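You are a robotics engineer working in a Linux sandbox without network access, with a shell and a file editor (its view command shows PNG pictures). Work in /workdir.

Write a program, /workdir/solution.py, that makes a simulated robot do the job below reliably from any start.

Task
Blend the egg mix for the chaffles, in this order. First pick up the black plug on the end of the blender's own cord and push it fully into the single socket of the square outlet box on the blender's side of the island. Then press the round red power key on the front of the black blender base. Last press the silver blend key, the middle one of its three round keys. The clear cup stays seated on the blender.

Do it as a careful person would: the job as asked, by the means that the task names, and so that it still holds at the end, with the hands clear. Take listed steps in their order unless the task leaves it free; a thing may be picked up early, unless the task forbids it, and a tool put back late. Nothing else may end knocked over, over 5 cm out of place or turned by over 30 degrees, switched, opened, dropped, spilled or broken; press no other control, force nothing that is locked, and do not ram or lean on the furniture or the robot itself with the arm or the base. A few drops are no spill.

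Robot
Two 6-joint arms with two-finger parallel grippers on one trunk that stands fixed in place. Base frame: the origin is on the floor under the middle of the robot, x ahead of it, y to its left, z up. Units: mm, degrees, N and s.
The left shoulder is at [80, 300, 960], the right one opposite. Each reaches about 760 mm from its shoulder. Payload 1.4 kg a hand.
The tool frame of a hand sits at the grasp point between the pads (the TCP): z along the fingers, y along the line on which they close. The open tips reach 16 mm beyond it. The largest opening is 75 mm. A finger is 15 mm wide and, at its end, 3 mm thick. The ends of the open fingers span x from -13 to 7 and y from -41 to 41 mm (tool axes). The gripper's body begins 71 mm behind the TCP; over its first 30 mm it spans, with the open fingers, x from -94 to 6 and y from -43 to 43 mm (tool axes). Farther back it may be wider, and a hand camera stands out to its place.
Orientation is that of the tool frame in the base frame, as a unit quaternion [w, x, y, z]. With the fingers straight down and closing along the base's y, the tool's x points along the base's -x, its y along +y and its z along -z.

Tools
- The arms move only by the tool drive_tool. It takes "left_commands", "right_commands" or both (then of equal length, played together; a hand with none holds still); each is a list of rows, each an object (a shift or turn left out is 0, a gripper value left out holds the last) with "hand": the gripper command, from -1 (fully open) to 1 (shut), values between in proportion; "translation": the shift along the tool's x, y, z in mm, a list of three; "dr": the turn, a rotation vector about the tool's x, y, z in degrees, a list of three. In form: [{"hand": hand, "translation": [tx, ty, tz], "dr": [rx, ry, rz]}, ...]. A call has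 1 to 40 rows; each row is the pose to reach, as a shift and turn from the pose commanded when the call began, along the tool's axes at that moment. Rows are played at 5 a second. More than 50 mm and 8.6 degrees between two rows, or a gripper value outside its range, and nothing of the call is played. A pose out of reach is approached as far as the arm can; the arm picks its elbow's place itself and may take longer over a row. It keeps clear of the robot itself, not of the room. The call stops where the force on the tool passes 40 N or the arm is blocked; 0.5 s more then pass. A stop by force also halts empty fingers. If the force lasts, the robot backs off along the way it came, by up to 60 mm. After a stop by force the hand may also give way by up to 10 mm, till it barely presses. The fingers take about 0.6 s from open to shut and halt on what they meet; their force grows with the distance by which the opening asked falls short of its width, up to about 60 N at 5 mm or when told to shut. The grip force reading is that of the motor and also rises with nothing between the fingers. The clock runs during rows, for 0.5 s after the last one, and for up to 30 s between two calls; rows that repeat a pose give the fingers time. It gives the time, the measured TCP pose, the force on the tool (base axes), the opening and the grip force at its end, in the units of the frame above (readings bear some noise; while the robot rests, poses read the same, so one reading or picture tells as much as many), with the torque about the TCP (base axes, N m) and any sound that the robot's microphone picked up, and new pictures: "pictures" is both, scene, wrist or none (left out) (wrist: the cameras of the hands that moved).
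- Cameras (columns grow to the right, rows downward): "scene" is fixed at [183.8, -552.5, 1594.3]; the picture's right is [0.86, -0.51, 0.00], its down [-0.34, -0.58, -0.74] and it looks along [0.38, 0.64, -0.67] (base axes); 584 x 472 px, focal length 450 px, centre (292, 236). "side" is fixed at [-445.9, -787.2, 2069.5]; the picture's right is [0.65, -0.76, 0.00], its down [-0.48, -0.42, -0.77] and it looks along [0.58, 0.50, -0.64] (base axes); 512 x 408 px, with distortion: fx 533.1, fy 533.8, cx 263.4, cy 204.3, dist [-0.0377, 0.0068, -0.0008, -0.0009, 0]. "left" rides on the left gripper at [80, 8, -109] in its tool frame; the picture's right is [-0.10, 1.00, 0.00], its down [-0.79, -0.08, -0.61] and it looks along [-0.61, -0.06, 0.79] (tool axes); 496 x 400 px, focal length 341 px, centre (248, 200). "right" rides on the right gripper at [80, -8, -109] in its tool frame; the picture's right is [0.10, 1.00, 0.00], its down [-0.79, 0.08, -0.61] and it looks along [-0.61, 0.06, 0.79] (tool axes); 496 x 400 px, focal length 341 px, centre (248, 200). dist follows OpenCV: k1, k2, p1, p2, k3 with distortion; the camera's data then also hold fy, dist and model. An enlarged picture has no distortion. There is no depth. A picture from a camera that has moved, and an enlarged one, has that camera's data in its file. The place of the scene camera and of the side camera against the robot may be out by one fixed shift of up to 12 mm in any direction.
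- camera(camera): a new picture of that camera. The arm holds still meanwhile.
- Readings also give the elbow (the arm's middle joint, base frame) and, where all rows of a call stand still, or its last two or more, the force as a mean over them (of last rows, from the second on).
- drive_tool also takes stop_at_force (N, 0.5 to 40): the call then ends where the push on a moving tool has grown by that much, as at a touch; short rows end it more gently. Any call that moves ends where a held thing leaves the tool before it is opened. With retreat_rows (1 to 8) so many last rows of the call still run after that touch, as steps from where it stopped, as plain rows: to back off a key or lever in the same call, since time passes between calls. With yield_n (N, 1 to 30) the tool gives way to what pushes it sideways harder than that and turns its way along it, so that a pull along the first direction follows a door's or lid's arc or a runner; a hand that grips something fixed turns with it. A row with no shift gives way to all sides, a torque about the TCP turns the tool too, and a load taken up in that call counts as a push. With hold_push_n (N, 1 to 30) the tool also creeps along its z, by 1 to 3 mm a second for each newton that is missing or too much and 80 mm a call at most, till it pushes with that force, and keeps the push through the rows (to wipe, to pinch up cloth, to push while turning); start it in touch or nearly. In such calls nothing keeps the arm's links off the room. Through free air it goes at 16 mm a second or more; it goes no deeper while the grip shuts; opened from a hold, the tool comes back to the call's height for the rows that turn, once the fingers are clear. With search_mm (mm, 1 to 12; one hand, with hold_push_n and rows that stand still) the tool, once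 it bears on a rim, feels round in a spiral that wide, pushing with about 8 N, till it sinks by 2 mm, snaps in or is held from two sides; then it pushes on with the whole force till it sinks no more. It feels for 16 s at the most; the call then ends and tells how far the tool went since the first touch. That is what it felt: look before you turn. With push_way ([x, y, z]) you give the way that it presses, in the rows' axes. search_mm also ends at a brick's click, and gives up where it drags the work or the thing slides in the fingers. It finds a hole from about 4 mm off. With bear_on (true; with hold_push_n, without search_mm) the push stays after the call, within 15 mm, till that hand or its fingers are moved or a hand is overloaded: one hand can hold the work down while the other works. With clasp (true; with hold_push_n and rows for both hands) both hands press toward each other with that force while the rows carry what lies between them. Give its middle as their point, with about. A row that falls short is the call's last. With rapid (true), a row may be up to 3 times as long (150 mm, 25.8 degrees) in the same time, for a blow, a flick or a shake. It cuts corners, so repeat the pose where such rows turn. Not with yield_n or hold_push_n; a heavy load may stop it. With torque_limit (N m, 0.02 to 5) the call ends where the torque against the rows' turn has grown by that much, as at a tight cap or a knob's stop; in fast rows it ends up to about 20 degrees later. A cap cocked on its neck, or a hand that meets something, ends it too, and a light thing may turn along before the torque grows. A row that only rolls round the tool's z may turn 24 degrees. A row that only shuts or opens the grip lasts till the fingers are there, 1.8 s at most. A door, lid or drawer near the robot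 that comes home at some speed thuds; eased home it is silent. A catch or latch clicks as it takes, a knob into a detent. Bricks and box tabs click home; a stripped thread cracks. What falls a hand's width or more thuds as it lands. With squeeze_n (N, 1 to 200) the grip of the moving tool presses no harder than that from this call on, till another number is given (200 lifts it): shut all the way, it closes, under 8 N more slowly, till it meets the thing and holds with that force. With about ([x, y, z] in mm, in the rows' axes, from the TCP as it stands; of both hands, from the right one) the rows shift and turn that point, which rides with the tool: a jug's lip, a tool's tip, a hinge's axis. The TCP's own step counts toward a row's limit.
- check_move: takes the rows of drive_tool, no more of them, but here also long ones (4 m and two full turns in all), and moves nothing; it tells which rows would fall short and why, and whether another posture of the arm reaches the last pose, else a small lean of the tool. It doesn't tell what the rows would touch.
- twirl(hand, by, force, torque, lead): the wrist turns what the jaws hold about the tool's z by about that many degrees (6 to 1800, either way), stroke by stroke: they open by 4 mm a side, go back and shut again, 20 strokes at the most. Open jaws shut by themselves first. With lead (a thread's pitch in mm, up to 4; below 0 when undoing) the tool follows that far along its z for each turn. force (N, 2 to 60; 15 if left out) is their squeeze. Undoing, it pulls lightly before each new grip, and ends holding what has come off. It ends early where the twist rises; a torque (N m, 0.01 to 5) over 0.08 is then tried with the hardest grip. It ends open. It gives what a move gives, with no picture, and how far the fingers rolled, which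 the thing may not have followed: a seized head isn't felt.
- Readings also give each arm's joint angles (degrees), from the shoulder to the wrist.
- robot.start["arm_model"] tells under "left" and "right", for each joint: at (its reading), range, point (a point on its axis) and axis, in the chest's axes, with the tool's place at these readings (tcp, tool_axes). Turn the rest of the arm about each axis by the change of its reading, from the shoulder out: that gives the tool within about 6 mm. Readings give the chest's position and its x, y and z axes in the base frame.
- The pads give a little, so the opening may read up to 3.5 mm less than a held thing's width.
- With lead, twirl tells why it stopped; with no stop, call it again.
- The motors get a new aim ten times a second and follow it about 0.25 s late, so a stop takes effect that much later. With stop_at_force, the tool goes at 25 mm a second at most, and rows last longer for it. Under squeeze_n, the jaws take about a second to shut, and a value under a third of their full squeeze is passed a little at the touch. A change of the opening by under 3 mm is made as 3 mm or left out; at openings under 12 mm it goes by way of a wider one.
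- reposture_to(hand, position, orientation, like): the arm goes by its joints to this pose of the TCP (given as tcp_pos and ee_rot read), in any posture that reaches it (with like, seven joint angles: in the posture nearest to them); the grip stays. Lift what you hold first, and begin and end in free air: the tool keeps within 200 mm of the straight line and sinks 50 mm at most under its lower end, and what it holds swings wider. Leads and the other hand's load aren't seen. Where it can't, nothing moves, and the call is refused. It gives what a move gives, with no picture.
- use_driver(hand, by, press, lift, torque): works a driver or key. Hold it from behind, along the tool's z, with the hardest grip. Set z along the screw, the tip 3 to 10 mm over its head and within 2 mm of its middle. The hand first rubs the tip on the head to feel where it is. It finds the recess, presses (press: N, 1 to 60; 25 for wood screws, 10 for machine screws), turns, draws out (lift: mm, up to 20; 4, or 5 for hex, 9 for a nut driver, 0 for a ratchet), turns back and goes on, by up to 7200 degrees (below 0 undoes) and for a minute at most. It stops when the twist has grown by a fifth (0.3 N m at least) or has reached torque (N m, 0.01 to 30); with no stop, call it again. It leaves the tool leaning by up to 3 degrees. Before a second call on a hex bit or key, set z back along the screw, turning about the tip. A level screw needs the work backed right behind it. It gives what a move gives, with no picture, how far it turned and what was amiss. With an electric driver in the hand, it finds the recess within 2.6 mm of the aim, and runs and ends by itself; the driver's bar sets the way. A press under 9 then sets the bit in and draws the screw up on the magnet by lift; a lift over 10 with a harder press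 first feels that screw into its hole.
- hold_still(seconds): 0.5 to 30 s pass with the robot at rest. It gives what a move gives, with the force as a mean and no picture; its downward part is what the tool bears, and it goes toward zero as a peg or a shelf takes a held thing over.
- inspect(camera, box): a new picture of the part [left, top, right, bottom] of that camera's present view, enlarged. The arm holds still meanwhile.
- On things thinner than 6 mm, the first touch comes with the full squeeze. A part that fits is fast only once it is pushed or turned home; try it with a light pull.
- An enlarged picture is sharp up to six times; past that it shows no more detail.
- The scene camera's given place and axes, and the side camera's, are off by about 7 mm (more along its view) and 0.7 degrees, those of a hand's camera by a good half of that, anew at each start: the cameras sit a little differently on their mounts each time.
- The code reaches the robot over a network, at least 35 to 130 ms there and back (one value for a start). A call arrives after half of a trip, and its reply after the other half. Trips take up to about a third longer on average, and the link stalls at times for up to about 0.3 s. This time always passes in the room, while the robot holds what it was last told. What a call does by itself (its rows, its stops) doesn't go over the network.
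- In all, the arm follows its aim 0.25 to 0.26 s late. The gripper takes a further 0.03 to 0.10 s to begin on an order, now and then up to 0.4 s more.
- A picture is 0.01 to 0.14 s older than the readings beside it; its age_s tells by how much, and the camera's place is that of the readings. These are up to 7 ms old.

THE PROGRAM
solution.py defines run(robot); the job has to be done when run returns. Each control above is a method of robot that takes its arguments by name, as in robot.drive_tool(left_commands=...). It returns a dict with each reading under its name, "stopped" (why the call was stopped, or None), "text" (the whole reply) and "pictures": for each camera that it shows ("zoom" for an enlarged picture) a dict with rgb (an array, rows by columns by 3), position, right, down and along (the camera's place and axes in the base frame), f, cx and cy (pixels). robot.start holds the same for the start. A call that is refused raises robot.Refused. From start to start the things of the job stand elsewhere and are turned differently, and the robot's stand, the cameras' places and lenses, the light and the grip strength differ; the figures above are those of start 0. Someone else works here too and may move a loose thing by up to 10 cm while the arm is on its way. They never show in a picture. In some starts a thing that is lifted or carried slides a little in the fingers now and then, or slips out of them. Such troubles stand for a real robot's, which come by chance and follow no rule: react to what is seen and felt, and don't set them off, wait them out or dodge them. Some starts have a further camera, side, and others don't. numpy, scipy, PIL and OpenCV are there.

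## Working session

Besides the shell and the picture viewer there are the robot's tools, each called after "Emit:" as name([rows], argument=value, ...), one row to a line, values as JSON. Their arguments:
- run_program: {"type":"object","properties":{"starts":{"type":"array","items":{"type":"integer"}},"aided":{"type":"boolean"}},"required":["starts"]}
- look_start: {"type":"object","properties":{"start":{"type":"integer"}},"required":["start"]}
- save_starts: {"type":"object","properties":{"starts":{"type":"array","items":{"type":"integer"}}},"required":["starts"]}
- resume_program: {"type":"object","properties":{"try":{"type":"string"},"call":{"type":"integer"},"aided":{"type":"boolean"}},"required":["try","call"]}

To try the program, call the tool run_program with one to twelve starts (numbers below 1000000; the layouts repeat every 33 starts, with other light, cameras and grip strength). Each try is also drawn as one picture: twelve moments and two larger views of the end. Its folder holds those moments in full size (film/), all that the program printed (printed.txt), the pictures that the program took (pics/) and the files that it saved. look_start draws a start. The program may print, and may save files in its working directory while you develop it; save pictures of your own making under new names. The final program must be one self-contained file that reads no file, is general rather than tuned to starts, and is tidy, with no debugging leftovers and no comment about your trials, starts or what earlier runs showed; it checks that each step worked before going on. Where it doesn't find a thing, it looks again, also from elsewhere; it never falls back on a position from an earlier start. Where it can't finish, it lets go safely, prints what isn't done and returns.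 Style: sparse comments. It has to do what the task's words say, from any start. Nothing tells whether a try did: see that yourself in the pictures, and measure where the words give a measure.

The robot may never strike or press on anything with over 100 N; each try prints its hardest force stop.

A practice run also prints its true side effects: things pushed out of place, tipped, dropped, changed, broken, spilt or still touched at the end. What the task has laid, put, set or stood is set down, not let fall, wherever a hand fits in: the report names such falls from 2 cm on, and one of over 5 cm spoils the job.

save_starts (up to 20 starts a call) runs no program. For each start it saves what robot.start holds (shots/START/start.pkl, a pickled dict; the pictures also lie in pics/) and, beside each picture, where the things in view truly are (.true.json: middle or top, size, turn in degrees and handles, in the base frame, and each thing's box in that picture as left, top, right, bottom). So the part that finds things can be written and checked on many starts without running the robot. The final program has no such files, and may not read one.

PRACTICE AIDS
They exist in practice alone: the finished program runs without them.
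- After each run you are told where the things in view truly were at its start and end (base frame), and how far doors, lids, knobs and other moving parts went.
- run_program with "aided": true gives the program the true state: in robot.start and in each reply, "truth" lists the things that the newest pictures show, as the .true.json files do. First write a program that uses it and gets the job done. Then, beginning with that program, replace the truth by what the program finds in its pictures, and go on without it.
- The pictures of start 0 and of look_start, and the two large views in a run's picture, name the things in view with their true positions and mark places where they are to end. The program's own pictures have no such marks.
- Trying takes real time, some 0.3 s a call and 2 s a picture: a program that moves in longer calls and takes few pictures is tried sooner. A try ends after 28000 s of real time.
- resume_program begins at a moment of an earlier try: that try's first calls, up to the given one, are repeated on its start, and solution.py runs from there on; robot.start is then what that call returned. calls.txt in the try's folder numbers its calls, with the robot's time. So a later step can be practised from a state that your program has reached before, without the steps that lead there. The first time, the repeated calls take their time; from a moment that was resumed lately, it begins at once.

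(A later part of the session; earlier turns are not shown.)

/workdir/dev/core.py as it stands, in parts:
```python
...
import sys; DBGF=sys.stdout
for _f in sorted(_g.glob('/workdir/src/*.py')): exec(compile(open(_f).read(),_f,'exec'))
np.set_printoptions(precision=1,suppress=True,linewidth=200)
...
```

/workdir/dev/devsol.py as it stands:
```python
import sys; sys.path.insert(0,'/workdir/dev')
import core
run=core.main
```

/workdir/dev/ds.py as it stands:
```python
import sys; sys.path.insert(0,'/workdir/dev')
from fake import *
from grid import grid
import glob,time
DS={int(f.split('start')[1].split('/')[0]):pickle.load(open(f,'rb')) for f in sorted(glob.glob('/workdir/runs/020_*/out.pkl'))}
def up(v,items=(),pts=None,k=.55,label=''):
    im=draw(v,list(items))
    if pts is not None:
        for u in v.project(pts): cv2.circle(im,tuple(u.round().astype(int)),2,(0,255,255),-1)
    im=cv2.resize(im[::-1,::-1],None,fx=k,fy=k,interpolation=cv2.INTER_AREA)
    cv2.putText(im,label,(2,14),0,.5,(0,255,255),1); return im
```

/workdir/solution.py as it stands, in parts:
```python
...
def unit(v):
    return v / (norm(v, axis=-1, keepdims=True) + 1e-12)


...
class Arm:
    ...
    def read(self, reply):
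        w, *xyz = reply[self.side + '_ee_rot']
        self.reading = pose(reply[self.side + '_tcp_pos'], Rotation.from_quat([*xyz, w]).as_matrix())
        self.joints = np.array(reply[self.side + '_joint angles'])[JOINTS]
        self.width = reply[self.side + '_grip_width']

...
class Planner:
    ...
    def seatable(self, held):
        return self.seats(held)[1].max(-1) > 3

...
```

```bash
cd /workdir; cat > dev/ed.py <<'EOF'
def sub(f,a,b):
    f='/workdir/'+f if '/' in f else [g for g in __import__('glob').glob('/workdir/src/*.py') if g.split('/')[-1].startswith(f+'_')][0]
    t=open(f).read(); assert t.count(a)==1,(f,t.count(a),a); open(f,'w').write(t.replace(a,b))
EOF
cd dev; python - <<'EOF'
from ed import sub
sub('ee',"""            total += 6 * plugs[:, :3, 2] @ unit(Y + Z) + 14 * plugs[:, :3, 0] @ unit(self.blender[:3, 0] - Z)
""","""            bend = plugs[:, :3, 0] @ unit(self.blender[:3, 0] - Z)
            total += 10 * plugs[:, :3, 2] @ unit(Y + Z) + 20 * np.minimum(0, bend - 0.45)
""")
sub('f',"""            if (abs(miss) < leeway * np.array([2.5, 3.5, 2.5])).all():
""","""            if resting and not self.seatable(inv(grasp)):
                leeway += 0.8
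            if (abs(miss) < leeway * np.array([2.5, 3.5, 2.5])).all():
""")
EOF
python t12.py 2>&1 | grep -E "==|give|take|NO"; cp devsol.py ../solution.py
```

```text
== 33 0 hook 172.0 tilt 1.0 26
== 35 2 hook 56.0 tilt 5.0 26
  give L [-65.  82. -97.] R [ 40.  85. 100.] cord [ 0.4  0.9 -0. ] hook [-0.2  0.1 -1. ] [-168.2  -58.4  124.9] 7
  take L [ -76.   55. -149.] R [55. 85. 60.] cord [ 0.2  0.9 -0.3] hook [ 0.4 -0.3 -0.9] [-215.5  -49.9  131.5] 20
== 36 3 hook -64.0 tilt 4.0 26
== 37 4 hook 111.0 tilt 3.0 26
  give L [-65.  82. -97.] R [ 40.  85. 100.] cord [ 0.4  0.9 -0. ] hook [-0.2  0.1 -1. ] [-169.4  -58.8  124.9] 7
  take L [ -76.   55. -149.] R [55. 85. 60.] cord [ 0.2  0.9 -0.3] hook [ 0.4 -0.3 -0.9] [-216.5  -50.5  131.5] 20
== 46 13 hook 149.0 tilt 0.0 26
  give L [ -78.   49. -171.] R [  70.   85. -100.] cord [-0.1  1.  -0.2] hook [-0.1  0.1  1. ] [-257.5  -83.   133.4] 5
  take L [-65.  80. -73.] R [55. 85.  0.] cord [0.5 0.8 0.3] hook [ 0.8 -0.6 -0. ] [-166.2  -60.3  128.6] 20
== 47 14 hook 31.0 tilt 2.0 26
  give L [-65.  84. -99.] R [ 55.  85. 100.] cord [ 0.6  0.8 -0.1] hook [-0.2  0.  -1. ] [-165.7  -60.1  124.1] 7
  take L [ -77.   60. -118.] R [55. 85. 40.] cord [ 0.6  0.8 -0.1] hook [ 0.6 -0.5 -0.6] [-165.7  -60.1  124.1] 20
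== 48 15 hook -140.0 tilt 64.0 26
  give L [-51.  84.  81.] R [ 70.  85. -80.] cord [-0.5  0.9  0.1] hook [-0.2 -0.  -1. ] [-174.   -67.2  125.7] 7
  take L [ -55.   36. -155.] R [  55.  100. -100.] cord [-0.2  1.  -0. ] hook [ 0.2  0.  -1. ] [-217.9  -54.9  134.8] 20
== 50 17 hook -136.0 tilt 71.0 26
  give L [-55.  82.  82.] R [ 55.  85. -80.] cord [-0.2  1.   0.1] hook [-0.2  0.  -1. ] [-173.   -65.1  125.7] 7
  take L [ -55.   36. -155.] R [  55.  100. -100.] cord [-0.2  1.  -0. ] hook [ 0.2  0.  -1. ] [-218.   -55.1  134.8] 20
== 51 18 hook -60.0 tilt 94.0 25
  give L [-66.  86.  93.] R [70. 70. -0.] cord [0.3 0.9 0.1] hook [ 0.9 -0.3 -0. ] [-168.8  -60.4  125.9] 5
  take L [-67.  87. -86.] R [55. 70.  0.] cord [0.6 0.8 0.1] hook [ 0.8 -0.6 -0. ] [-166.2  -59.7  125.9] 20
== 53 20 hook -178.0 tilt 7.0 26
== 61 28 hook 69.0 tilt 92.0 24
  give L [-59.  86.  93.] R [70. 70. -0.] cord [0.3 0.9 0.1] hook [ 0.9 -0.3 -0. ] [-169.   -60.4  125.9] 6
  take L [-65.  80. -73.] R [55. 85.  0.] cord [0.5 0.8 0.3] hook [ 0.8 -0.6 -0. ] [-166.3  -60.3  128.6] 20
== 63 30 hook -114.0 tilt 5.0 26
```

Emit:
run_program(starts=[0,2,4,6,7,13,15,18], aided=true)

```text
start 0: the program crashed; ended at 105 s after 83 calls; force stops 0; side effects: none; picture: runs/022_start0/film.png
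truly, at the start (base frame, mm): blender plug middle [582.0, 13.0, 947.0], turned -12.0 degrees; socket middle [589.0, 243.0, 948.0], turned 135.0 degrees; power key middle [620.0, -157.0, 1016.0], slid to -0.0 (shut 0.0, open 2.0); blend key middle [647.0, -181.0, 1016.0], slid to -0.0 (shut 0.0, open 2.0); blender cord middle [589.0, 67.0, 933.0]; pulse key middle [674.0, -204.0, 1016.0], slid to -0.0 (shut 0.0, open 2.0); measuring jug middle [712.0, 316.0, 986.0], turned 135.0 degrees; blender base middle [704.0, -109.0, 1020.0], turned 139.0 degrees; blender lid middle [721.0, -96.0, 1107.0], turned 139.0 degrees
truly, at the end (base frame, mm): blender plug middle [531.0, 11.0, 928.0], turned 144.0 degrees; socket middle [589.0, 243.0, 948.0], turned 135.0 degrees; power key middle [620.0, -157.0, 1016.0], slid to -0.0 (shut 0.0, open 2.0); blend key middle [647.0, -181.0, 1016.0], slid to -0.0 (shut 0.0, open 2.0); blender cord middle [571.0, 56.0, 886.0]; measuring jug middle [712.0, 316.0, 986.0], turned 135.0 degrees; blender base middle [704.0, -109.0, 1020.0], turned 139.0 degrees; pulse key middle [674.0, -204.0, 1016.0], slid to -0.0 (shut 0.0, open 2.0); blender lid middle [721.0, -96.0, 1107.0], turned 139.0 degrees; blender cup middle [721.0, -96.0, 1195.0], turned 139.0 degrees
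truly, parts that move: power key slides from 0 (shut) to 2 (open) mm: -0 at the start, -0 to -0 on the way, -0 at the end; blend key slides from 0 (shut) to 2 (open) mm: -0 at the start, -0 to -0 on the way, -0 at the end; pulse key slides from 0 (shut) to 2 (open) mm: -0 at the start, -0 to -0 on the way, -0 at the end
Traceback (most recent call last):
  File "/workdir/dev/core.py", line 52, in main
    try: (body or run)(ROBOT)
         ~~~~~~~~~~~~~^^^^^^^
  File "/workdir/src/f_job.py", line 425, in run
    job.plug_in()
    ~~~~~~~~~~~^^
  File "/workdir/src/f_job.py", line 346, in plug_in
    self.pick()
    ~~~~~~~~~^^
  File "/workdir/src/f_job.py", line 174, in pick
    plug = self.find_plug()
  File "/workdir/src/f_job.py", line 89, in find_plug
    best = max(best, self.search(at, ways), key=lambda b: b[0])
                     ~~~~~~~~~~~^^^^^^^^^^
  File "/workdir/src/f_job.py", line 70, in search
    match, plugs = match_plug(views, guess)
                   ~~~~~~~~~~^^^^^^^^^^^^^^
  File "/workdir/src/e_find.py", line 123, in match_plug
    own = [locate(view, PLUG, around(view, guess, (-20, 0, 20), (6,)), 28, (10, 5))[1] for view in views]
           ~~~~~~^^^^^^^^^^^^^^^^^^^^^^^^^^^^^^^^^^^^^^^^^^^^^^^^^^^^^^^^^^^^^^^^^^
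  File "/workdir/src/c_view.py", line 206, in locate
    scores, places = scan(view, shape, poses, span, grain)
                     ~~~~^^^^^^^^^^^^^^^^^^^^^^^^^^^^^^^^^
  File "/workdir/src/c_view.py", line 173, in scan
    maps = np.pad(view.evidence(cell, shape.contrast), ((0, 0), (side, side), (side, side)))
ValueError: index can't contain negative values

start 2: the program ran to its end; ended at 201 s after 132 calls; force stops 0; side effects: none; picture: runs/022_start2/film.png
truly, at the start (base frame, mm): blender plug middle [597.0, 56.0, 947.0], turned -122.0 degrees; socket middle [589.0, 313.0, 948.0], turned 135.0 degrees; power key middle [620.0, -86.0, 1016.0], slid to -0.0 (shut 0.0, open 2.0); blend key middle [647.0, -110.0, 1016.0], slid to -0.0 (shut 0.0, open 2.0); blender cord middle [659.0, 114.0, 937.0]; measuring jug middle [712.0, 387.0, 986.0], turned 135.0 degrees; pulse key middle [674.0, -134.0, 1016.0], slid to -0.0 (shut 0.0, open 2.0); blender base middle [704.0, -38.0, 1020.0], turned 139.0 degrees
truly, at the end (base frame, mm): blender plug middle [571.0, 141.0, 932.0], turned 176.0 degrees; socket middle [589.0, 313.0, 948.0], turned 135.0 degrees; power key middle [620.0, -86.0, 1016.0], slid to -0.0 (shut 0.0, open 2.0); blend key middle [647.0, -110.0, 1016.0], slid to -0.0 (shut 0.0, open 2.0); blender cord middle [666.0, 139.0, 932.0]; pulse key middle [674.0, -134.0, 1016.0], slid to -0.0 (shut 0.0, open 2.0); blender lid middle [721.0, -25.0, 1107.0], turned 139.0 degrees; blender base middle [704.0, -38.0, 1020.0], turned 139.0 degrees; blender cup middle [721.0, -25.0, 1195.0], turned 139.0 degrees
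truly, parts that move: power key slides from 0 (shut) to 2 (open) mm: -0 at the start, -0 to -0 on the way, -0 at the end; blend key slides from 0 (shut) to 2 (open) mm: -0 at the start, -0 to -0 on the way, -0 at the end; pulse key slides from 0 (shut) to 2 (open) mm: -0 at the start, -0 to -0 on the way, -0 at the end
Not done: the plug is not in the socket: the plug cannot be gripped where it lies

start 4: the program ran to its end; ended at 305 s after 217 calls; force stops 0; side effects: none; picture: runs/022_start4/film.png
truly, at the start (base frame, mm): blender plug middle [606.0, 109.0, 947.0], turned -68.0 degrees; socket middle [589.0, 313.0, 948.0], turned 135.0 degrees; power key middle [620.0, -86.0, 1016.0], slid to -0.0 (shut 0.0, open 2.0); blend key middle [647.0, -110.0, 1016.0], slid to -0.0 (shut 0.0, open 2.0); blender cord middle [653.0, 143.0, 937.0]; measuring jug middle [712.0, 387.0, 986.0], turned 135.0 degrees; pulse key middle [674.0, -134.0, 1016.0], slid to -0.0 (shut 0.0, open 2.0); blender base middle [704.0, -38.0, 1020.0], turned 139.0 degrees
truly, at the end (base frame, mm): blender plug middle [582.0, 59.0, 929.0], turned -96.0 degrees; socket middle [589.0, 313.0, 948.0], turned 135.0 degrees; power key middle [620.0, -86.0, 1016.0], slid to -0.0 (shut 0.0, open 2.0); blend key middle [647.0, -110.0, 1016.0], slid to -0.0 (shut 0.0, open 2.0); blender cord middle [654.0, 134.0, 933.0]; blender base middle [704.0, -38.0, 1020.0], turned 139.0 degrees; blender lid middle [721.0, -25.0, 1107.0], turned 139.0 degrees; pulse key middle [674.0, -134.0, 1016.0], slid to -0.0 (shut 0.0, open 2.0); blender cup middle [721.0, -25.0, 1195.0], turned 139.0 degrees; measuring jug middle [712.0, 387.0, 986.0], turned 135.0 degrees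; square white bowl middle [930.0, -103.0, 945.0], turned 143.0 degrees
truly, parts that move: power key slides from 0 (shut) to 2 (open) mm: -0 at the start, -0 to -0 on the way, -0 at the end; blend key slides from 0 (shut) to 2 (open) mm: -0 at the start, -0 to -0 on the way, -0 at the end; pulse key slides from 0 (shut) to 2 (open) mm: -0 at the start, -0 to -0 on the way, -0 at the end
Not done: the plug is not in the socket: the plug gives way before the fingers

start 6: the program ran to its end; ended at 235 s after 184 calls; force stops 0; side effects: none; picture: runs/022_start6/film.png
truly, at the start (base frame, mm): blender plug middle [633.0, 53.0, 947.0], turned 145.0 degrees; socket middle [624.0, 278.0, 948.0], turned 135.0 degrees; power key middle [655.0, -122.0, 1016.0], slid to -0.0 (shut 0.0, open 2.0); blend key middle [682.0, -145.0, 1016.0], slid to -0.0 (shut 0.0, open 2.0); pulse key middle [710.0, -169.0, 1016.0], slid to -0.0 (shut 0.0, open 2.0); measuring jug middle [747.0, 351.0, 986.0], turned 135.0 degrees; blender cord middle [704.0, 73.0, 936.0]; blender base middle [740.0, -74.0, 1020.0], turned 139.0 degrees
truly, at the end (base frame, mm): blender plug middle [627.0, 30.0, 934.0], turned 103.0 degrees; socket middle [624.0, 278.0, 948.0], turned 135.0 degrees; power key middle [655.0, -122.0, 1016.0], slid to -0.0 (shut 0.0, open 2.0); blend key middle [682.0, -145.0, 1016.0], slid to -0.0 (shut 0.0, open 2.0); blender cord middle [697.0, 78.0, 930.0]; blender lid middle [756.0, -60.0, 1107.0], turned 139.0 degrees; blender base middle [740.0, -74.0, 1020.0], turned 139.0 degrees; blender cup middle [756.0, -60.0, 1195.0], turned 139.0 degrees; pulse key middle [710.0, -169.0, 1016.0], slid to -0.0 (shut 0.0, open 2.0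); measuring jug middle [747.0, 351.0, 986.0], turned 135.0 degrees
truly, parts that move: power key slides from 0 (shut) to 2 (open) mm: -0 at the start, -0 to -0 on the way, -0 at the end; blend key slides from 0 (shut) to 2 (open) mm: -0 at the start, -0 to -0 on the way, -0 at the end; pulse key slides from 0 (shut) to 2 (open) mm: -0 at the start, -0 to -0 on the way, -0 at the end
Not done: the plug is not in the socket: the plug cannot be gripped where it lies

start 7: the program ran to its end; ended at 95 s after 77 calls; force stops 0; side effects: none; picture: runs/022_start7/film.png
truly, at the start (base frame, mm): blender plug middle [638.0, 84.0, 947.0], turned 76.0 degrees; socket middle [624.0, 278.0, 948.0], turned 135.0 degrees; power key middle [655.0, -122.0, 1016.0], slid to -0.0 (shut 0.0, open 2.0); blend key middle [682.0, -145.0, 1016.0], slid to -0.0 (shut 0.0, open 2.0); pulse key middle [710.0, -169.0, 1016.0], slid to -0.0 (shut 0.0, open 2.0); measuring jug middle [747.0, 351.0, 986.0], turned 135.0 degrees; blender cord middle [701.0, 77.0, 936.0]; blender base middle [740.0, -74.0, 1020.0], turned 139.0 degrees
truly, at the end (base frame, mm): blender plug middle [625.0, 278.0, 974.0], turned 135.0 degrees; socket middle [624.0, 278.0, 948.0], turned 135.0 degrees; power key middle [655.0, -122.0, 1016.0], slid to -0.0 (shut 0.0, open 2.0); blend key middle [682.0, -145.0, 1016.0], slid to -0.0 (shut 0.0, open 2.0); blender cord middle [667.0, 160.0, 948.0]; pulse key middle [710.0, -169.0, 1016.0], slid to -0.0 (shut 0.0, open 2.0); measuring jug middle [747.0, 351.0, 986.0], turned 135.0 degrees; blender lid middle [756.0, -60.0, 1107.0], turned 139.0 degrees; blender base middle [740.0, -74.0, 1020.0], turned 139.0 degrees
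truly, parts that move: power key slides from 0 (shut) to 2 (open) mm: -0 at the start, -0 to -0 on the way, -0 at the end; blend key slides from 0 (shut) to 2 (open) mm: -0 at the start, -0 to -0 on the way, -0 at the end; pulse key slides from 0 (shut) to 2 (open) mm: -0 at the start, -0 to -0 on the way, -0 at the end

start 13: the program ran to its end; ended at 478 s after 327 calls; force stops 6, the hardest at 42 N; side effects: none; picture: runs/022_start13/film.png
truly, at the start (base frame, mm): blender plug middle [669.0, 80.0, 947.0], turned -31.0 degrees; socket middle [660.0, 313.0, 948.0], turned 135.0 degrees; power key middle [691.0, -86.0, 1016.0], slid to -0.0 (shut 0.0, open 2.0); blend key middle [718.0, -110.0, 1016.0], slid to -0.0 (shut 0.0, open 2.0); blender cord middle [685.0, 137.0, 936.0]; pulse key middle [745.0, -134.0, 1016.0], slid to -0.0 (shut 0.0, open 2.0); measuring jug middle [783.0, 387.0, 986.0], turned 135.0 degrees
truly, at the end (base frame, mm): blender plug middle [660.0, 312.0, 982.0], turned -45.0 degrees; socket middle [660.0, 313.0, 948.0], turned 135.0 degrees; power key middle [691.0, -86.0, 1016.0], slid to -0.0 (shut 0.0, open 2.0); blender cord middle [694.0, 197.0, 970.0]; blender lid middle [792.0, -25.0, 1107.0], turned 139.0 degrees; blender base middle [775.0, -38.0, 1020.0], turned 139.0 degrees; blender cup middle [792.0, -25.0, 1195.0], turned 139.0 degrees; measuring jug middle [783.0, 387.0, 986.0], turned 135.0 degrees
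truly, parts that move: power key slides from 0 (shut) to 2 (open) mm: -0 at the start, -0 to -0 on the way, -0 at the end; blend key slides from 0 (shut) to 2 (open) mm: -0 at the start, -0 to -0 on the way, -0 at the end; pulse key slides from 0 (shut) to 2 (open) mm: -0 at the start, -0 to -0 on the way, -0 at the end
Not done: the plug was not found

start 15: the program ran to its end; ended at 324 s after 229 calls; force stops 0; side effects: blender plug was dropped, not set down; picture: runs/022_start15/film.png
truly, at the start (base frame, mm): blender plug middle [600.0, 139.0, 929.0], turned 33.0 degrees; socket middle [624.0, 349.0, 948.0], turned 135.0 degrees; power key middle [655.0, -51.0, 1016.0], slid to -0.0 (shut 0.0, open 2.0); blend key middle [682.0, -75.0, 1016.0], slid to -0.0 (shut 0.0, open 2.0); blender cord middle [669.0, 151.0, 928.0]; measuring jug middle [747.0, 422.0, 986.0], turned 135.0 degrees; pulse key middle [710.0, -98.0, 1016.0], slid to -0.0 (shut 0.0, open 2.0)
truly, at the end (base frame, mm): blender plug middle [577.0, 183.0, 620.0], turned -123.0 degrees; socket middle [624.0, 349.0, 948.0], turned 135.0 degrees; power key middle [655.0, -51.0, 1016.0], slid to -0.0 (shut 0.0, open 2.0); blend key middle [682.0, -75.0, 1016.0], slid to -0.0 (shut 0.0, open 2.0); blender lid middle [756.0, 10.0, 1107.0], turned 139.0 degrees; pulse key middle [710.0, -98.0, 1016.0], slid to -0.0 (shut 0.0, open 2.0); blender cup middle [756.0, 10.0, 1195.0], turned 139.0 degrees; blender base middle [740.0, -3.0, 1020.0], turned 139.0 degrees; blender cord middle [599.0, 181.0, 788.0]
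truly, parts that move: power key slides from 0 (shut) to 2 (open) mm: -0 at the start, -0 to -0 on the way, -0 at the end; blend key slides from 0 (shut) to 2 (open) mm: -0 at the start, -0 to -0 on the way, -0 at the end; pulse key slides from 0 (shut) to 2 (open) mm: -0 at the start, -0 to -0 on the way, -0 at the end
Not done: the plug was not found

start 18: the program ran to its end; ended at 388 s after 299 calls; force stops 0; side effects: blender plug was dropped, not set down; picture: runs/022_start18/film.png
truly, at the start (base frame, mm): blender plug middle [540.0, -25.0, 929.0], turned 129.0 degrees; socket middle [624.0, 278.0, 948.0], turned 135.0 degrees; power key middle [655.0, -122.0, 1016.0], slid to -0.0 (shut 0.0, open 2.0); blend key middle [682.0, -145.0, 1016.0], slid to -0.0 (shut 0.0, open 2.0); blender cord middle [583.0, 52.0, 879.0]; pulse key middle [710.0, -169.0, 1016.0], slid to -0.0 (shut 0.0, open 2.0); measuring jug middle [747.0, 351.0, 986.0], turned 135.0 degrees; blender base middle [740.0, -74.0, 1020.0], turned 139.0 degrees
truly, at the end (base frame, mm): blender plug middle [568.0, 83.0, 573.0], turned 97.0 degrees; socket middle [624.0, 278.0, 948.0], turned 135.0 degrees; power key middle [655.0, -122.0, 1016.0], slid to -0.0 (shut 0.0, open 2.0); blend key middle [682.0, -145.0, 1016.0], slid to -0.0 (shut 0.0, open 2.0); pulse key middle [710.0, -169.0, 1016.0], slid to -0.0 (shut 0.0, open 2.0); blender lid middle [756.0, -60.0, 1107.0], turned 139.0 degrees; blender base middle [740.0, -74.0, 1020.0], turned 139.0 degrees; blender cup middle [756.0, -60.0, 1195.0], turned 139.0 degrees; blender cord middle [612.0, 86.0, 764.0]
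truly, parts that move: power key slides from 0 (shut) to 2 (open) mm: -0 at the start, -0 to -0 on the way, -0 at the end; blend key slides from 0 (shut) to 2 (open) mm: -0 at the start, -0 to -0 on the way, -0 at the end; pulse key slides from 0 (shut) to 2 (open) mm: -0 at the start, -0 to -0 on the way, -0 at the end
Not done: the plug was not found
```

```bash
cd /workdir; cut -c1-170 runs/022_start6/dbg.txt | head -48
```

```text
calib left 0.94 [-5.3  0.7  1.5  0.1  0.1 -0. ]
calib right 0.96 [-1.3 -0.6  4.2  0.1  0.1 -0.1]
socket 0.98 0.98 [629.8 268.3 969.8] [  1.2  -1.9 -47.8]
panel 0.95 [ 679.3 -147.8 1018.2] [  5.9   1.6 -45.2]
8s  survey S [  0.2 -10.3] -47.8 K [-1.8 -8.2] -45.3
12s #0 guess 0.78 0.76 1.31 x-10 at [631.7  39.3 951. ] yaw 143 tilt 3 | true [633.  53. 947.] 145.0 1
12s #1 guess 0.78 0.86 1.31 x-10 at [637.5  49.2 948.2] yaw 142 tilt 1 | true [633.  53. 947.] 145.0 1
  grasp az roll skew slant girth spare room free worth [-38.    0.    2.5  56.3  20.   57.9  20.3  17.7  38.3]
25s #2 see left 0.94 0.93 off [ 1.  11.4  6.4  2.3  1.3 -1. ] at [633.1  50.2 957.4] yaw -38 tilt 3 | true [633.  53. 947.] 145.0 1
  grasp az roll skew slant girth spare room free worth [-38.    0.    3.1  58.7  20.   57.8  17.   17.1  38.2]
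   miss [11.7 14.3 71.9]
27s #3 see left 0.89 0.89 off [-0.7  0.7 -0.8 -0.2 -0.2  0.3] at [632.3  51.  946.8] yaw -37 tilt 3 | true [633.  53. 947.] 145.0 1
  grasp az roll skew slant girth spare room free worth [-38.    0.    3.1  58.4  20.   58.4  16.9  17.1  38.4]
   miss [-1.4  2.7 42.8]
29s #4 see left 0.85 0.80 off [-0.7 -3.2 -0.6  0.   0.1  0.5] at [631.7  47.7 946.9] yaw -37 tilt 3 | true [633.  53. 947.] 145.0 1
   miss [ 2.4 -5.6 15.8]
32s #5 see left 0.89 0.88 off [-0.   0.2 -0.1  1.7  2.3  0.2] at [632.2  47.5 946.8] yaw -37 tilt 4 | true [633.  53. 947.] 145.0 1
   miss [-1.5  0.7 -0.2]
34s  shut 19.0  | true [633.  52. 947.] 145.0 2
36s #6 see left 0.87 0.85 off [-2.4  1.2  1.9 -1.  -0.7  0.2] at [ 629.4   50.  1007.3] yaw -37 tilt 1 | true [ 632.   53. 1007.] 145.0 3
   held [ 0.4 -0.1 -2.7] 57.22 [0. 1. 0.]
43s #7 sock left 0.31 [-3.4 -7.   5.3 -0.5 -1.3  4.2] 
43s #8 sock right 0.86 [ 2.3  6.5  5.9  0.4  1.8 -0.1] 
43s #9 sock left 0.23 [32.6  5.8 26.4 -2.9 -1.9 -1.5] 
43s #10 sock right 0.69 [ 0.4  0.7 -0.3 -0.   0.   0. ] 
MISSED the plug cannot be seen over the socket
56s #11 sock left 0.32 [  2.7 -17.6  -0.8  -1.3  -2.3   4. ] 
56s #12 sock right 0.83 [-0.  -1.3 -0.6 -0.1 -0.   0.1] 
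56s #13 sock left 0.23 [21.9 18.1 30.6  0.7 -2.1  0.3] 
56s #14 sock right 0.83 [ 0.5  0.7 -0.2 -0.   0.   0. ] 
MISSED the plug cannot be seen over the socket
65s #15 sock left 0.32 [ 14.  -16.6   7.5   2.9   0.7   0.4] 
65s #16 sock right 0.90 [-0.2 -0.7  0.3  0.  -0.  -0. ] 
65s #17 sock left 0.23 [23.1 17.4 30.5  0.9 -1.8 -0.5] 
65s #18 sock right 0.83 [ 0.4  0.6 -0.2 -0.   0.   0. ] 
MISSED the plug cannot be seen over the socket
89s #19 guess 0.81 0.74 1.32 x-10 at [622.5  16.6 939.6] yaw 171 tilt 49 | true [633.  25. 942.] 173.0 47
89s #20 guess 0.81 0.83 1.32 x-10 at [627.1  15.6 940.6] yaw 170 tilt 46 | true [633.  25. 942.] 173.0 47
  grasp az roll skew slant girth spare room free worth [-14.   30.    8.3  91.4  20.   55.9   7.5  21.7  -0.1]
99s #21 see left 0.87 0.70 off [10.1  6.9  2.6 -2.3 -4.6 -0.1] at [631.8  23.9 942.9] yaw -10 tilt 45 | true [633.  25. 942.] 173.0 47
  grasp az roll skew slant girth spare room free worth [-14.   30.    8.9  86.9  20.   53.8  10.9  19.8  -0.1]
   miss [18.3  1.4 92.1]
102s #22 see left 0.91 0.74 off [0.8 1.9 1.4 2.5 3.9 2.9] at [633.8  25.6 943.5] yaw -6 tilt 49 | true [633.  25. 942.] 173.0 47
  grasp az roll skew slant girth spare room free worth [-14.   30.    9.2  92.4  20.   53.3   9.7  22.1  -0.5]
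   miss [-5.4  7.2 41.4]
105s #23 see left 0.90 0.77 off [ 0.1 -0.2  1.1 -0.1 -0.3 -0.5] at [633.8  25.3 942.9] yaw -6 tilt 48 | true [633.  25. 942.] 173.0 47
   miss [-3.6  3.  11.2]
108s #24 see left 0.89 0.74 off [ 0.7  0.5 -0.4 -0.1 -0.1 -0.3] at [634.4  25.8 942.5] yaw -7 tilt 48 | true [633.  25. 942.] 173.0 47
```

View /workdir/runs/022_start6/shots.png

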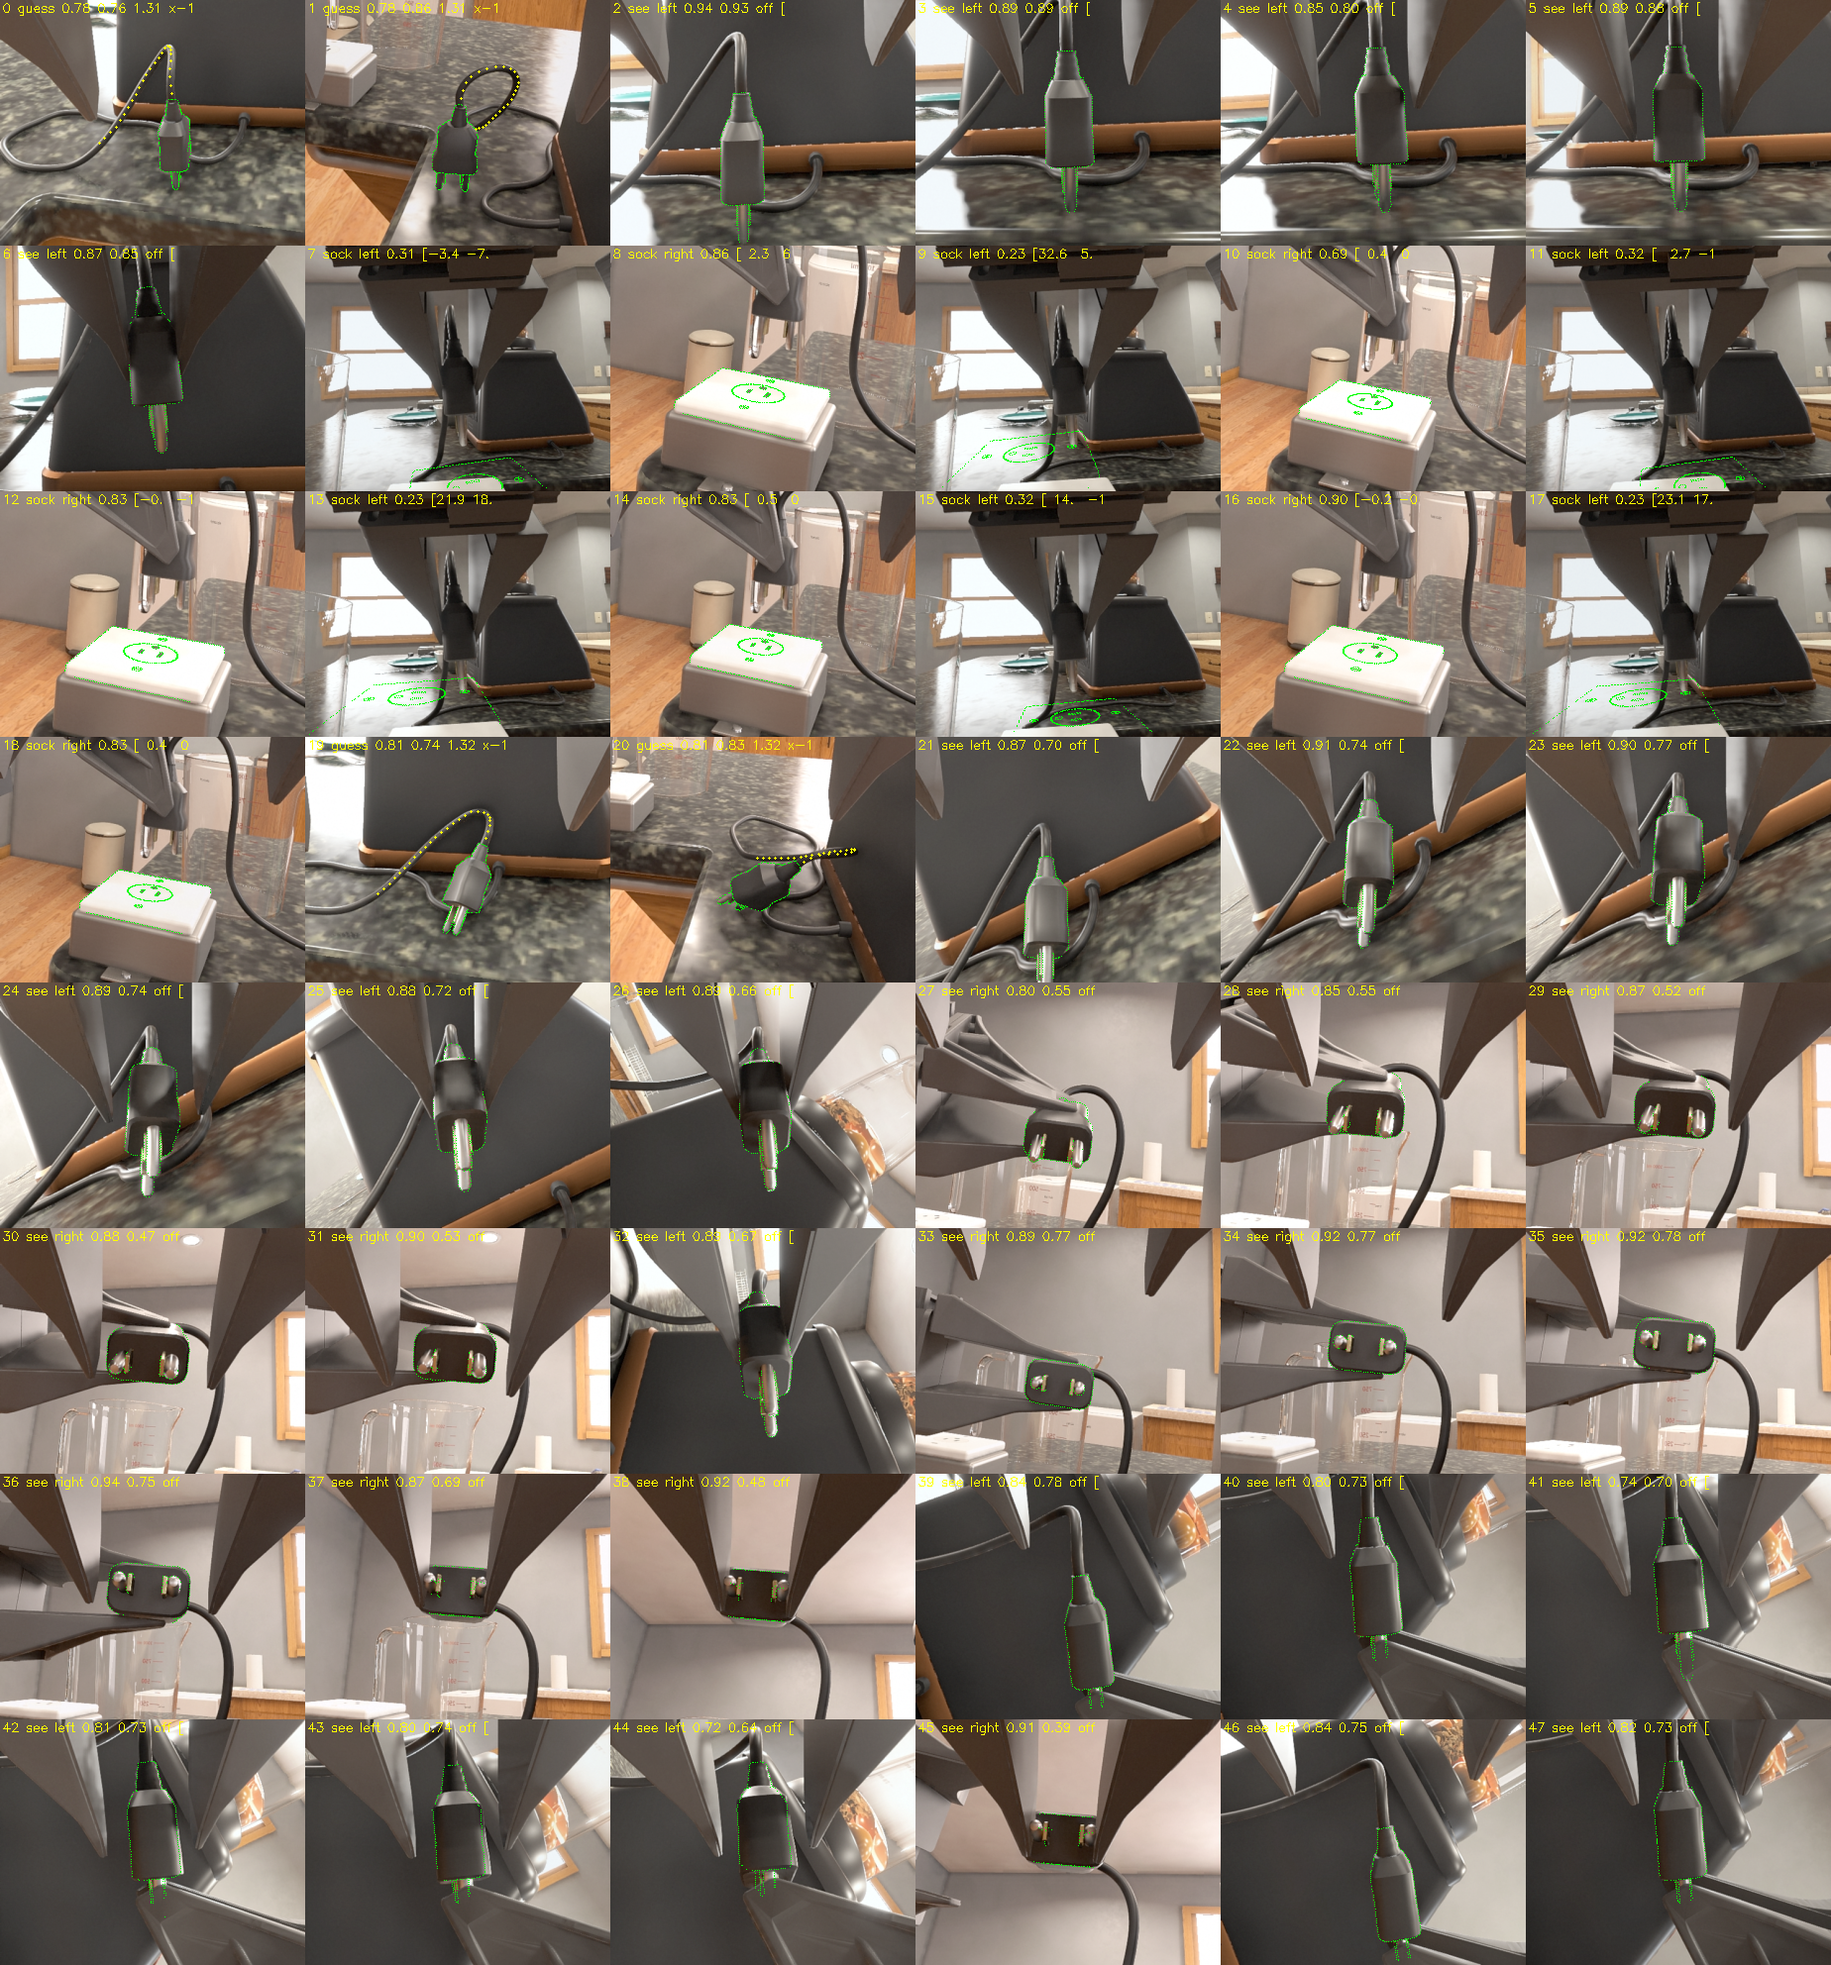

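```bash
cd /workdir; for n in 6 2 4; do echo "=== $n"; grep -E "miss|MISSED|give|take|shut|held|grasp" runs/022_start$n/dbg.txt | cut -c1-150 | sed 's/az roll skew slant girth spare room free worth//' | awk '{ if ($1=="miss") printf "%s", $0; else print "\n"$0 }' | grep -v '^$' | tail -n +4 | head -34; done
```

```text
=== 6
  grasp  [-38.    0.    3.1  58.4  20.   58.4  16.9  17.1  38.4]
   miss [-1.4  2.7 42.8]   miss [ 2.4 -5.6 15.8]   miss [-1.5  0.7 -0.2]
34s  shut 19.0  | true [633.  52. 947.] 145.0 2
   held [ 0.4 -0.1 -2.7] 57.22 [0. 1. 0.]
MISSED the plug cannot be seen over the socket
MISSED the plug cannot be seen over the socket
MISSED the plug cannot be seen over the socket
  grasp  [-14.   30.    8.3  91.4  20.   55.9   7.5  21.7  -0.1]
  grasp  [-14.   30.    8.9  86.9  20.   53.8  10.9  19.8  -0.1]
   miss [18.3  1.4 92.1]
  grasp  [-14.   30.    9.2  92.4  20.   53.3   9.7  22.1  -0.5]
   miss [-5.4  7.2 41.4]   miss [-3.6  3.  11.2]   miss [ 1.1  1.2 -0.5]
110s  shut 19.0  | true [632.  25. 944.] 168.0 46
   held [ 1.3  0.  -2.6] 93.72 [-0.  1. -0.]
  give L [-32.  91. -61.] R [55. 70. -0.] cord [0.5 0.7 0.5] hook [ 0.8 -0.6 -0. ] [ 584.7  -14.5 1043.7] 5
   held [ 0.7 -0.1 -0.5] 94.76 [-0.  1. -0.]
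   miss [10.6 -1.  79.7]   miss [ 3.3  5.4 34.5]   miss [-1.1 -1.5 16.4]   miss [ 3.3  2.5 -1.9]   miss [-0.3 -0.6 -1.9]
136s  shut 30.5  | true [ 600.    9. 1045.] 148.0 63
MISSED the fingers did not close squarely on the plug
  give L [-30.  90. -86.] R [55. 70.  0.] cord [0.6 0.8 0.1] hook [ 0.8 -0.6 -0. ] [ 586.   -12.7 1039.9] 5
   held [ 0.8 -0.1 -0.9] 93.37 [-0.  1.  0.]
   miss [13.8  0.5 78.3]   miss [ 2.   4.7 37. ]   miss [-0.2  1.  15.4]   miss [ 1.1  1.9 -1.9]
158s  shut 22.2  | true [ 602.   15. 1027.] 150.0 88
   held [-16.4  -1.8  29. ] 149.6 [-1.  -0.  -0.1]
  take L [-68.  77. -68.] R [55. 85.  0.] cord [0.6 0.7 0.4] hook [ 0.8 -0.6 -0. ] [ 588.2  -10.7 1044.7] 20
   held [-18.6  -0.7  32.6] 149.25 [-1. -0. -0.]
   miss [15.   2.  82.5]   miss [ 2.7  4.5 38.3]   miss [-1.3 -1.4 13.9]   miss [-3.5 -1.7  2.4]   miss [-6.6 -0.1  6.8]   miss [-8.9  0.4  7.9]
MISSED the plug gives way before the fingers
  take L [-66.  76. -68.] R [55. 85.  0.] cord [0.5 0.7 0.4] hook [ 0.8 -0.6 -0. ] [ 589.9   -7.3 1046.4] 20
   held [-18.7  -0.2  32.8] 149.41 [-1. -0. -0.]
   miss [17.7 -4.5 86.4]   miss [ 1.9  4.  36.8]   miss [-5.8 -3.9 16.2]   miss [-9.7 -0.5  7.3]   miss [-8.2  1.8  8.1]   miss [ 3.5 -5.7 -8.8]
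MISSED the plug gives way before the fingers
MISSED the plug cannot be gripped where it lies
=== 2
  grasp  [-34.    0.    1.6  58.4  32.   68.8  28.6  15.3   8.4]
   miss [-2.2  1.5 42.2]   miss [ 2.4 -3.5 14.9]   miss [ 0.7 -2.3  1.6]
32s  shut 29.2  | true [598.  58. 947.] -122.0 7
   held [ 1.2 -0.   1. ] 61.3 [ 1. -0. -0.]
  give L [ -64.   85. -100.] R [ 55.  85. 100.] cord [ 0.6  0.8 -0.1] hook [-0.2  0.  -1. ] [ 512.6   62.  1048.1] 7
   held [ 0.7 -0.5  2.3] 61.1 [ 1.  0. -0.]
   miss [-1.9  1.  99.8]   miss [ 0.1 -3.2 33.4]   miss [-2.8 -1.2 14.4]   miss [-1.1 -0.9 -0.8]
56s  shut 22.6  | true [ 544.   89. 1034.] -5.0 97
   held [-0.3  0.1 27.2] -179.76 [-1. -0.  0.]
  take L [ -55.   76. -105.] R [70. 85. 20.] cord [ 0.3  0.9 -0.1] hook [ 0.9 -0.3 -0.3] [ 509.7   61.6 1048.6] 20
   held [-1.   0.  28.6] -179.32 [-1.  0. -0.]
   miss [ 21.  -11.1  92.5]   miss [-7.9  1.8 44.5]   miss [-2.9  5.4 15.1]   miss [  3.5  -2.7 -11. ]   miss [-2.5  3.1  2.6]
81s  shut 19.2  | true [ 523.   75. 1043.] 157.0 96
   held [ 2.2 -0.3 -2.3] 61.83 [-0.1  1.   0. ]
MISSED the plug cannot be seen over the socket
MISSED the plug cannot be seen over the socket
MISSED the plug cannot be seen over the socket
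MISSED the plug cannot be gripped where it lies
MISSED the plug cannot be gripped where it lies
MISSED the plug cannot be gripped where it lies
MISSED the plug cannot be gripped where it lies
=== 4
  grasp  [18.   0.   2.9 45.6 32.  33.4 28.7 11.5  7.4]
   miss [ 2.   3.4 39.8]   miss [ 1.8 -2.8 13.8]   miss [-2.7 -2.7  2.4]
40s  shut 29.4  | true [611. 110. 948.] -70.0 8
   held [-2.4 -0.7  3.4] 54.38 [ 1.  -0.  -0.1]
  give L [ -71.   88. -102.] R [ 55.  85. 100.] cord [ 0.6  0.8 -0.1] hook [-0.2  0.  -1. ] [ 550.7   21.9 1038.1] 6
   held [-2.9 -1.   3.8] 56.48 [ 1.  -0.  -0.1]
   miss [-9.7 -9.5 69.5]   miss [ 2.3  2.4 38. ]   miss [ 0.3  1.1 14.6]   miss [ 1.5  1.9 -0.8]
64s  shut 22.4  | true [ 548.   40. 1039.] -20.0 93
   held [ 1.7  0.3 28. ] 179.06 [-1. -0. -0.]
  take L [-52.  93. -93.] R [70. 85.  0.] cord [ 0.3  0.9 -0.1] hook [ 0.9 -0.3  0. ] [ 521.7   60.3 1046.2] 20
   held [ 1.5  0.3 28.4] 179.7 [-1. -0.  0.]
   miss [-15.    5.6  82.4]   miss [ 4.4 -1.  36.6]   miss [ 0.7  2.9 12.2]   miss [ 1.8  0.  -1.7]
85s  shut 19.2  | true [ 522.   80. 1046.] 162.0 97
   held [ 2.8 -0.2 -3.6] 63.72 [-0.  1. -0.]
MISSED the plug cannot be seen over the socket
MISSED the plug cannot be seen over the socket
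MISSED the plug cannot be seen over the socket
  grasp  [-18.    0.    1.6 104.4  32.   31.3   6.   26.    5.1]
MISSED the plug went out of sight
  grasp  [-22.    0.    2.4 101.7  32.   19.9   3.7  25.1   2.5]
  grasp  [-34.    0.   12.5 107.4  32.   34.1   3.6  25.5  -3.1]
   miss [ 26.5 -13.4 187.5]
MISSED the plug went out of sight
  grasp  [-18.    0.    1.6 104.4  32.   31.1  19.9  25.7   7.1]
MISSED the plug went out of sight
  grasp  [-18.    0.    4.6 123.6  32.   71.1   8.7   1.4 -10.5]
  grasp  [-18.    0.    1.1 119.9  32.   68.3   7.2  -1.3 -15.7]
   miss [22.  -2.8 81.1]
  grasp  [-18.    0.    1.5 119.6  32.   68.2   7.4  -1.5 -14.3]
   miss [ 1.6 -0.7 39.7]   miss [ 2.2  3.2 14. ]   miss [ 3.  -0.9 -0.7]
256s  shut 29.1  | true [589.  71. 930.] -109.0 65
   held [ 3.2 -0.5 -1.1] 119.96 [ 1.  0. -0.]
  give L [ -49.   77. -110.] R [ 40.  70. 100.] cord [ 0.9  0.2 -0.4] hook [-0.4 -0.1 -0.9] [ 554.3   16.  1035.1] 3
   held [ 3.4 -0.6 -1. ] 119.61 [ 1.  0. -0.]
```

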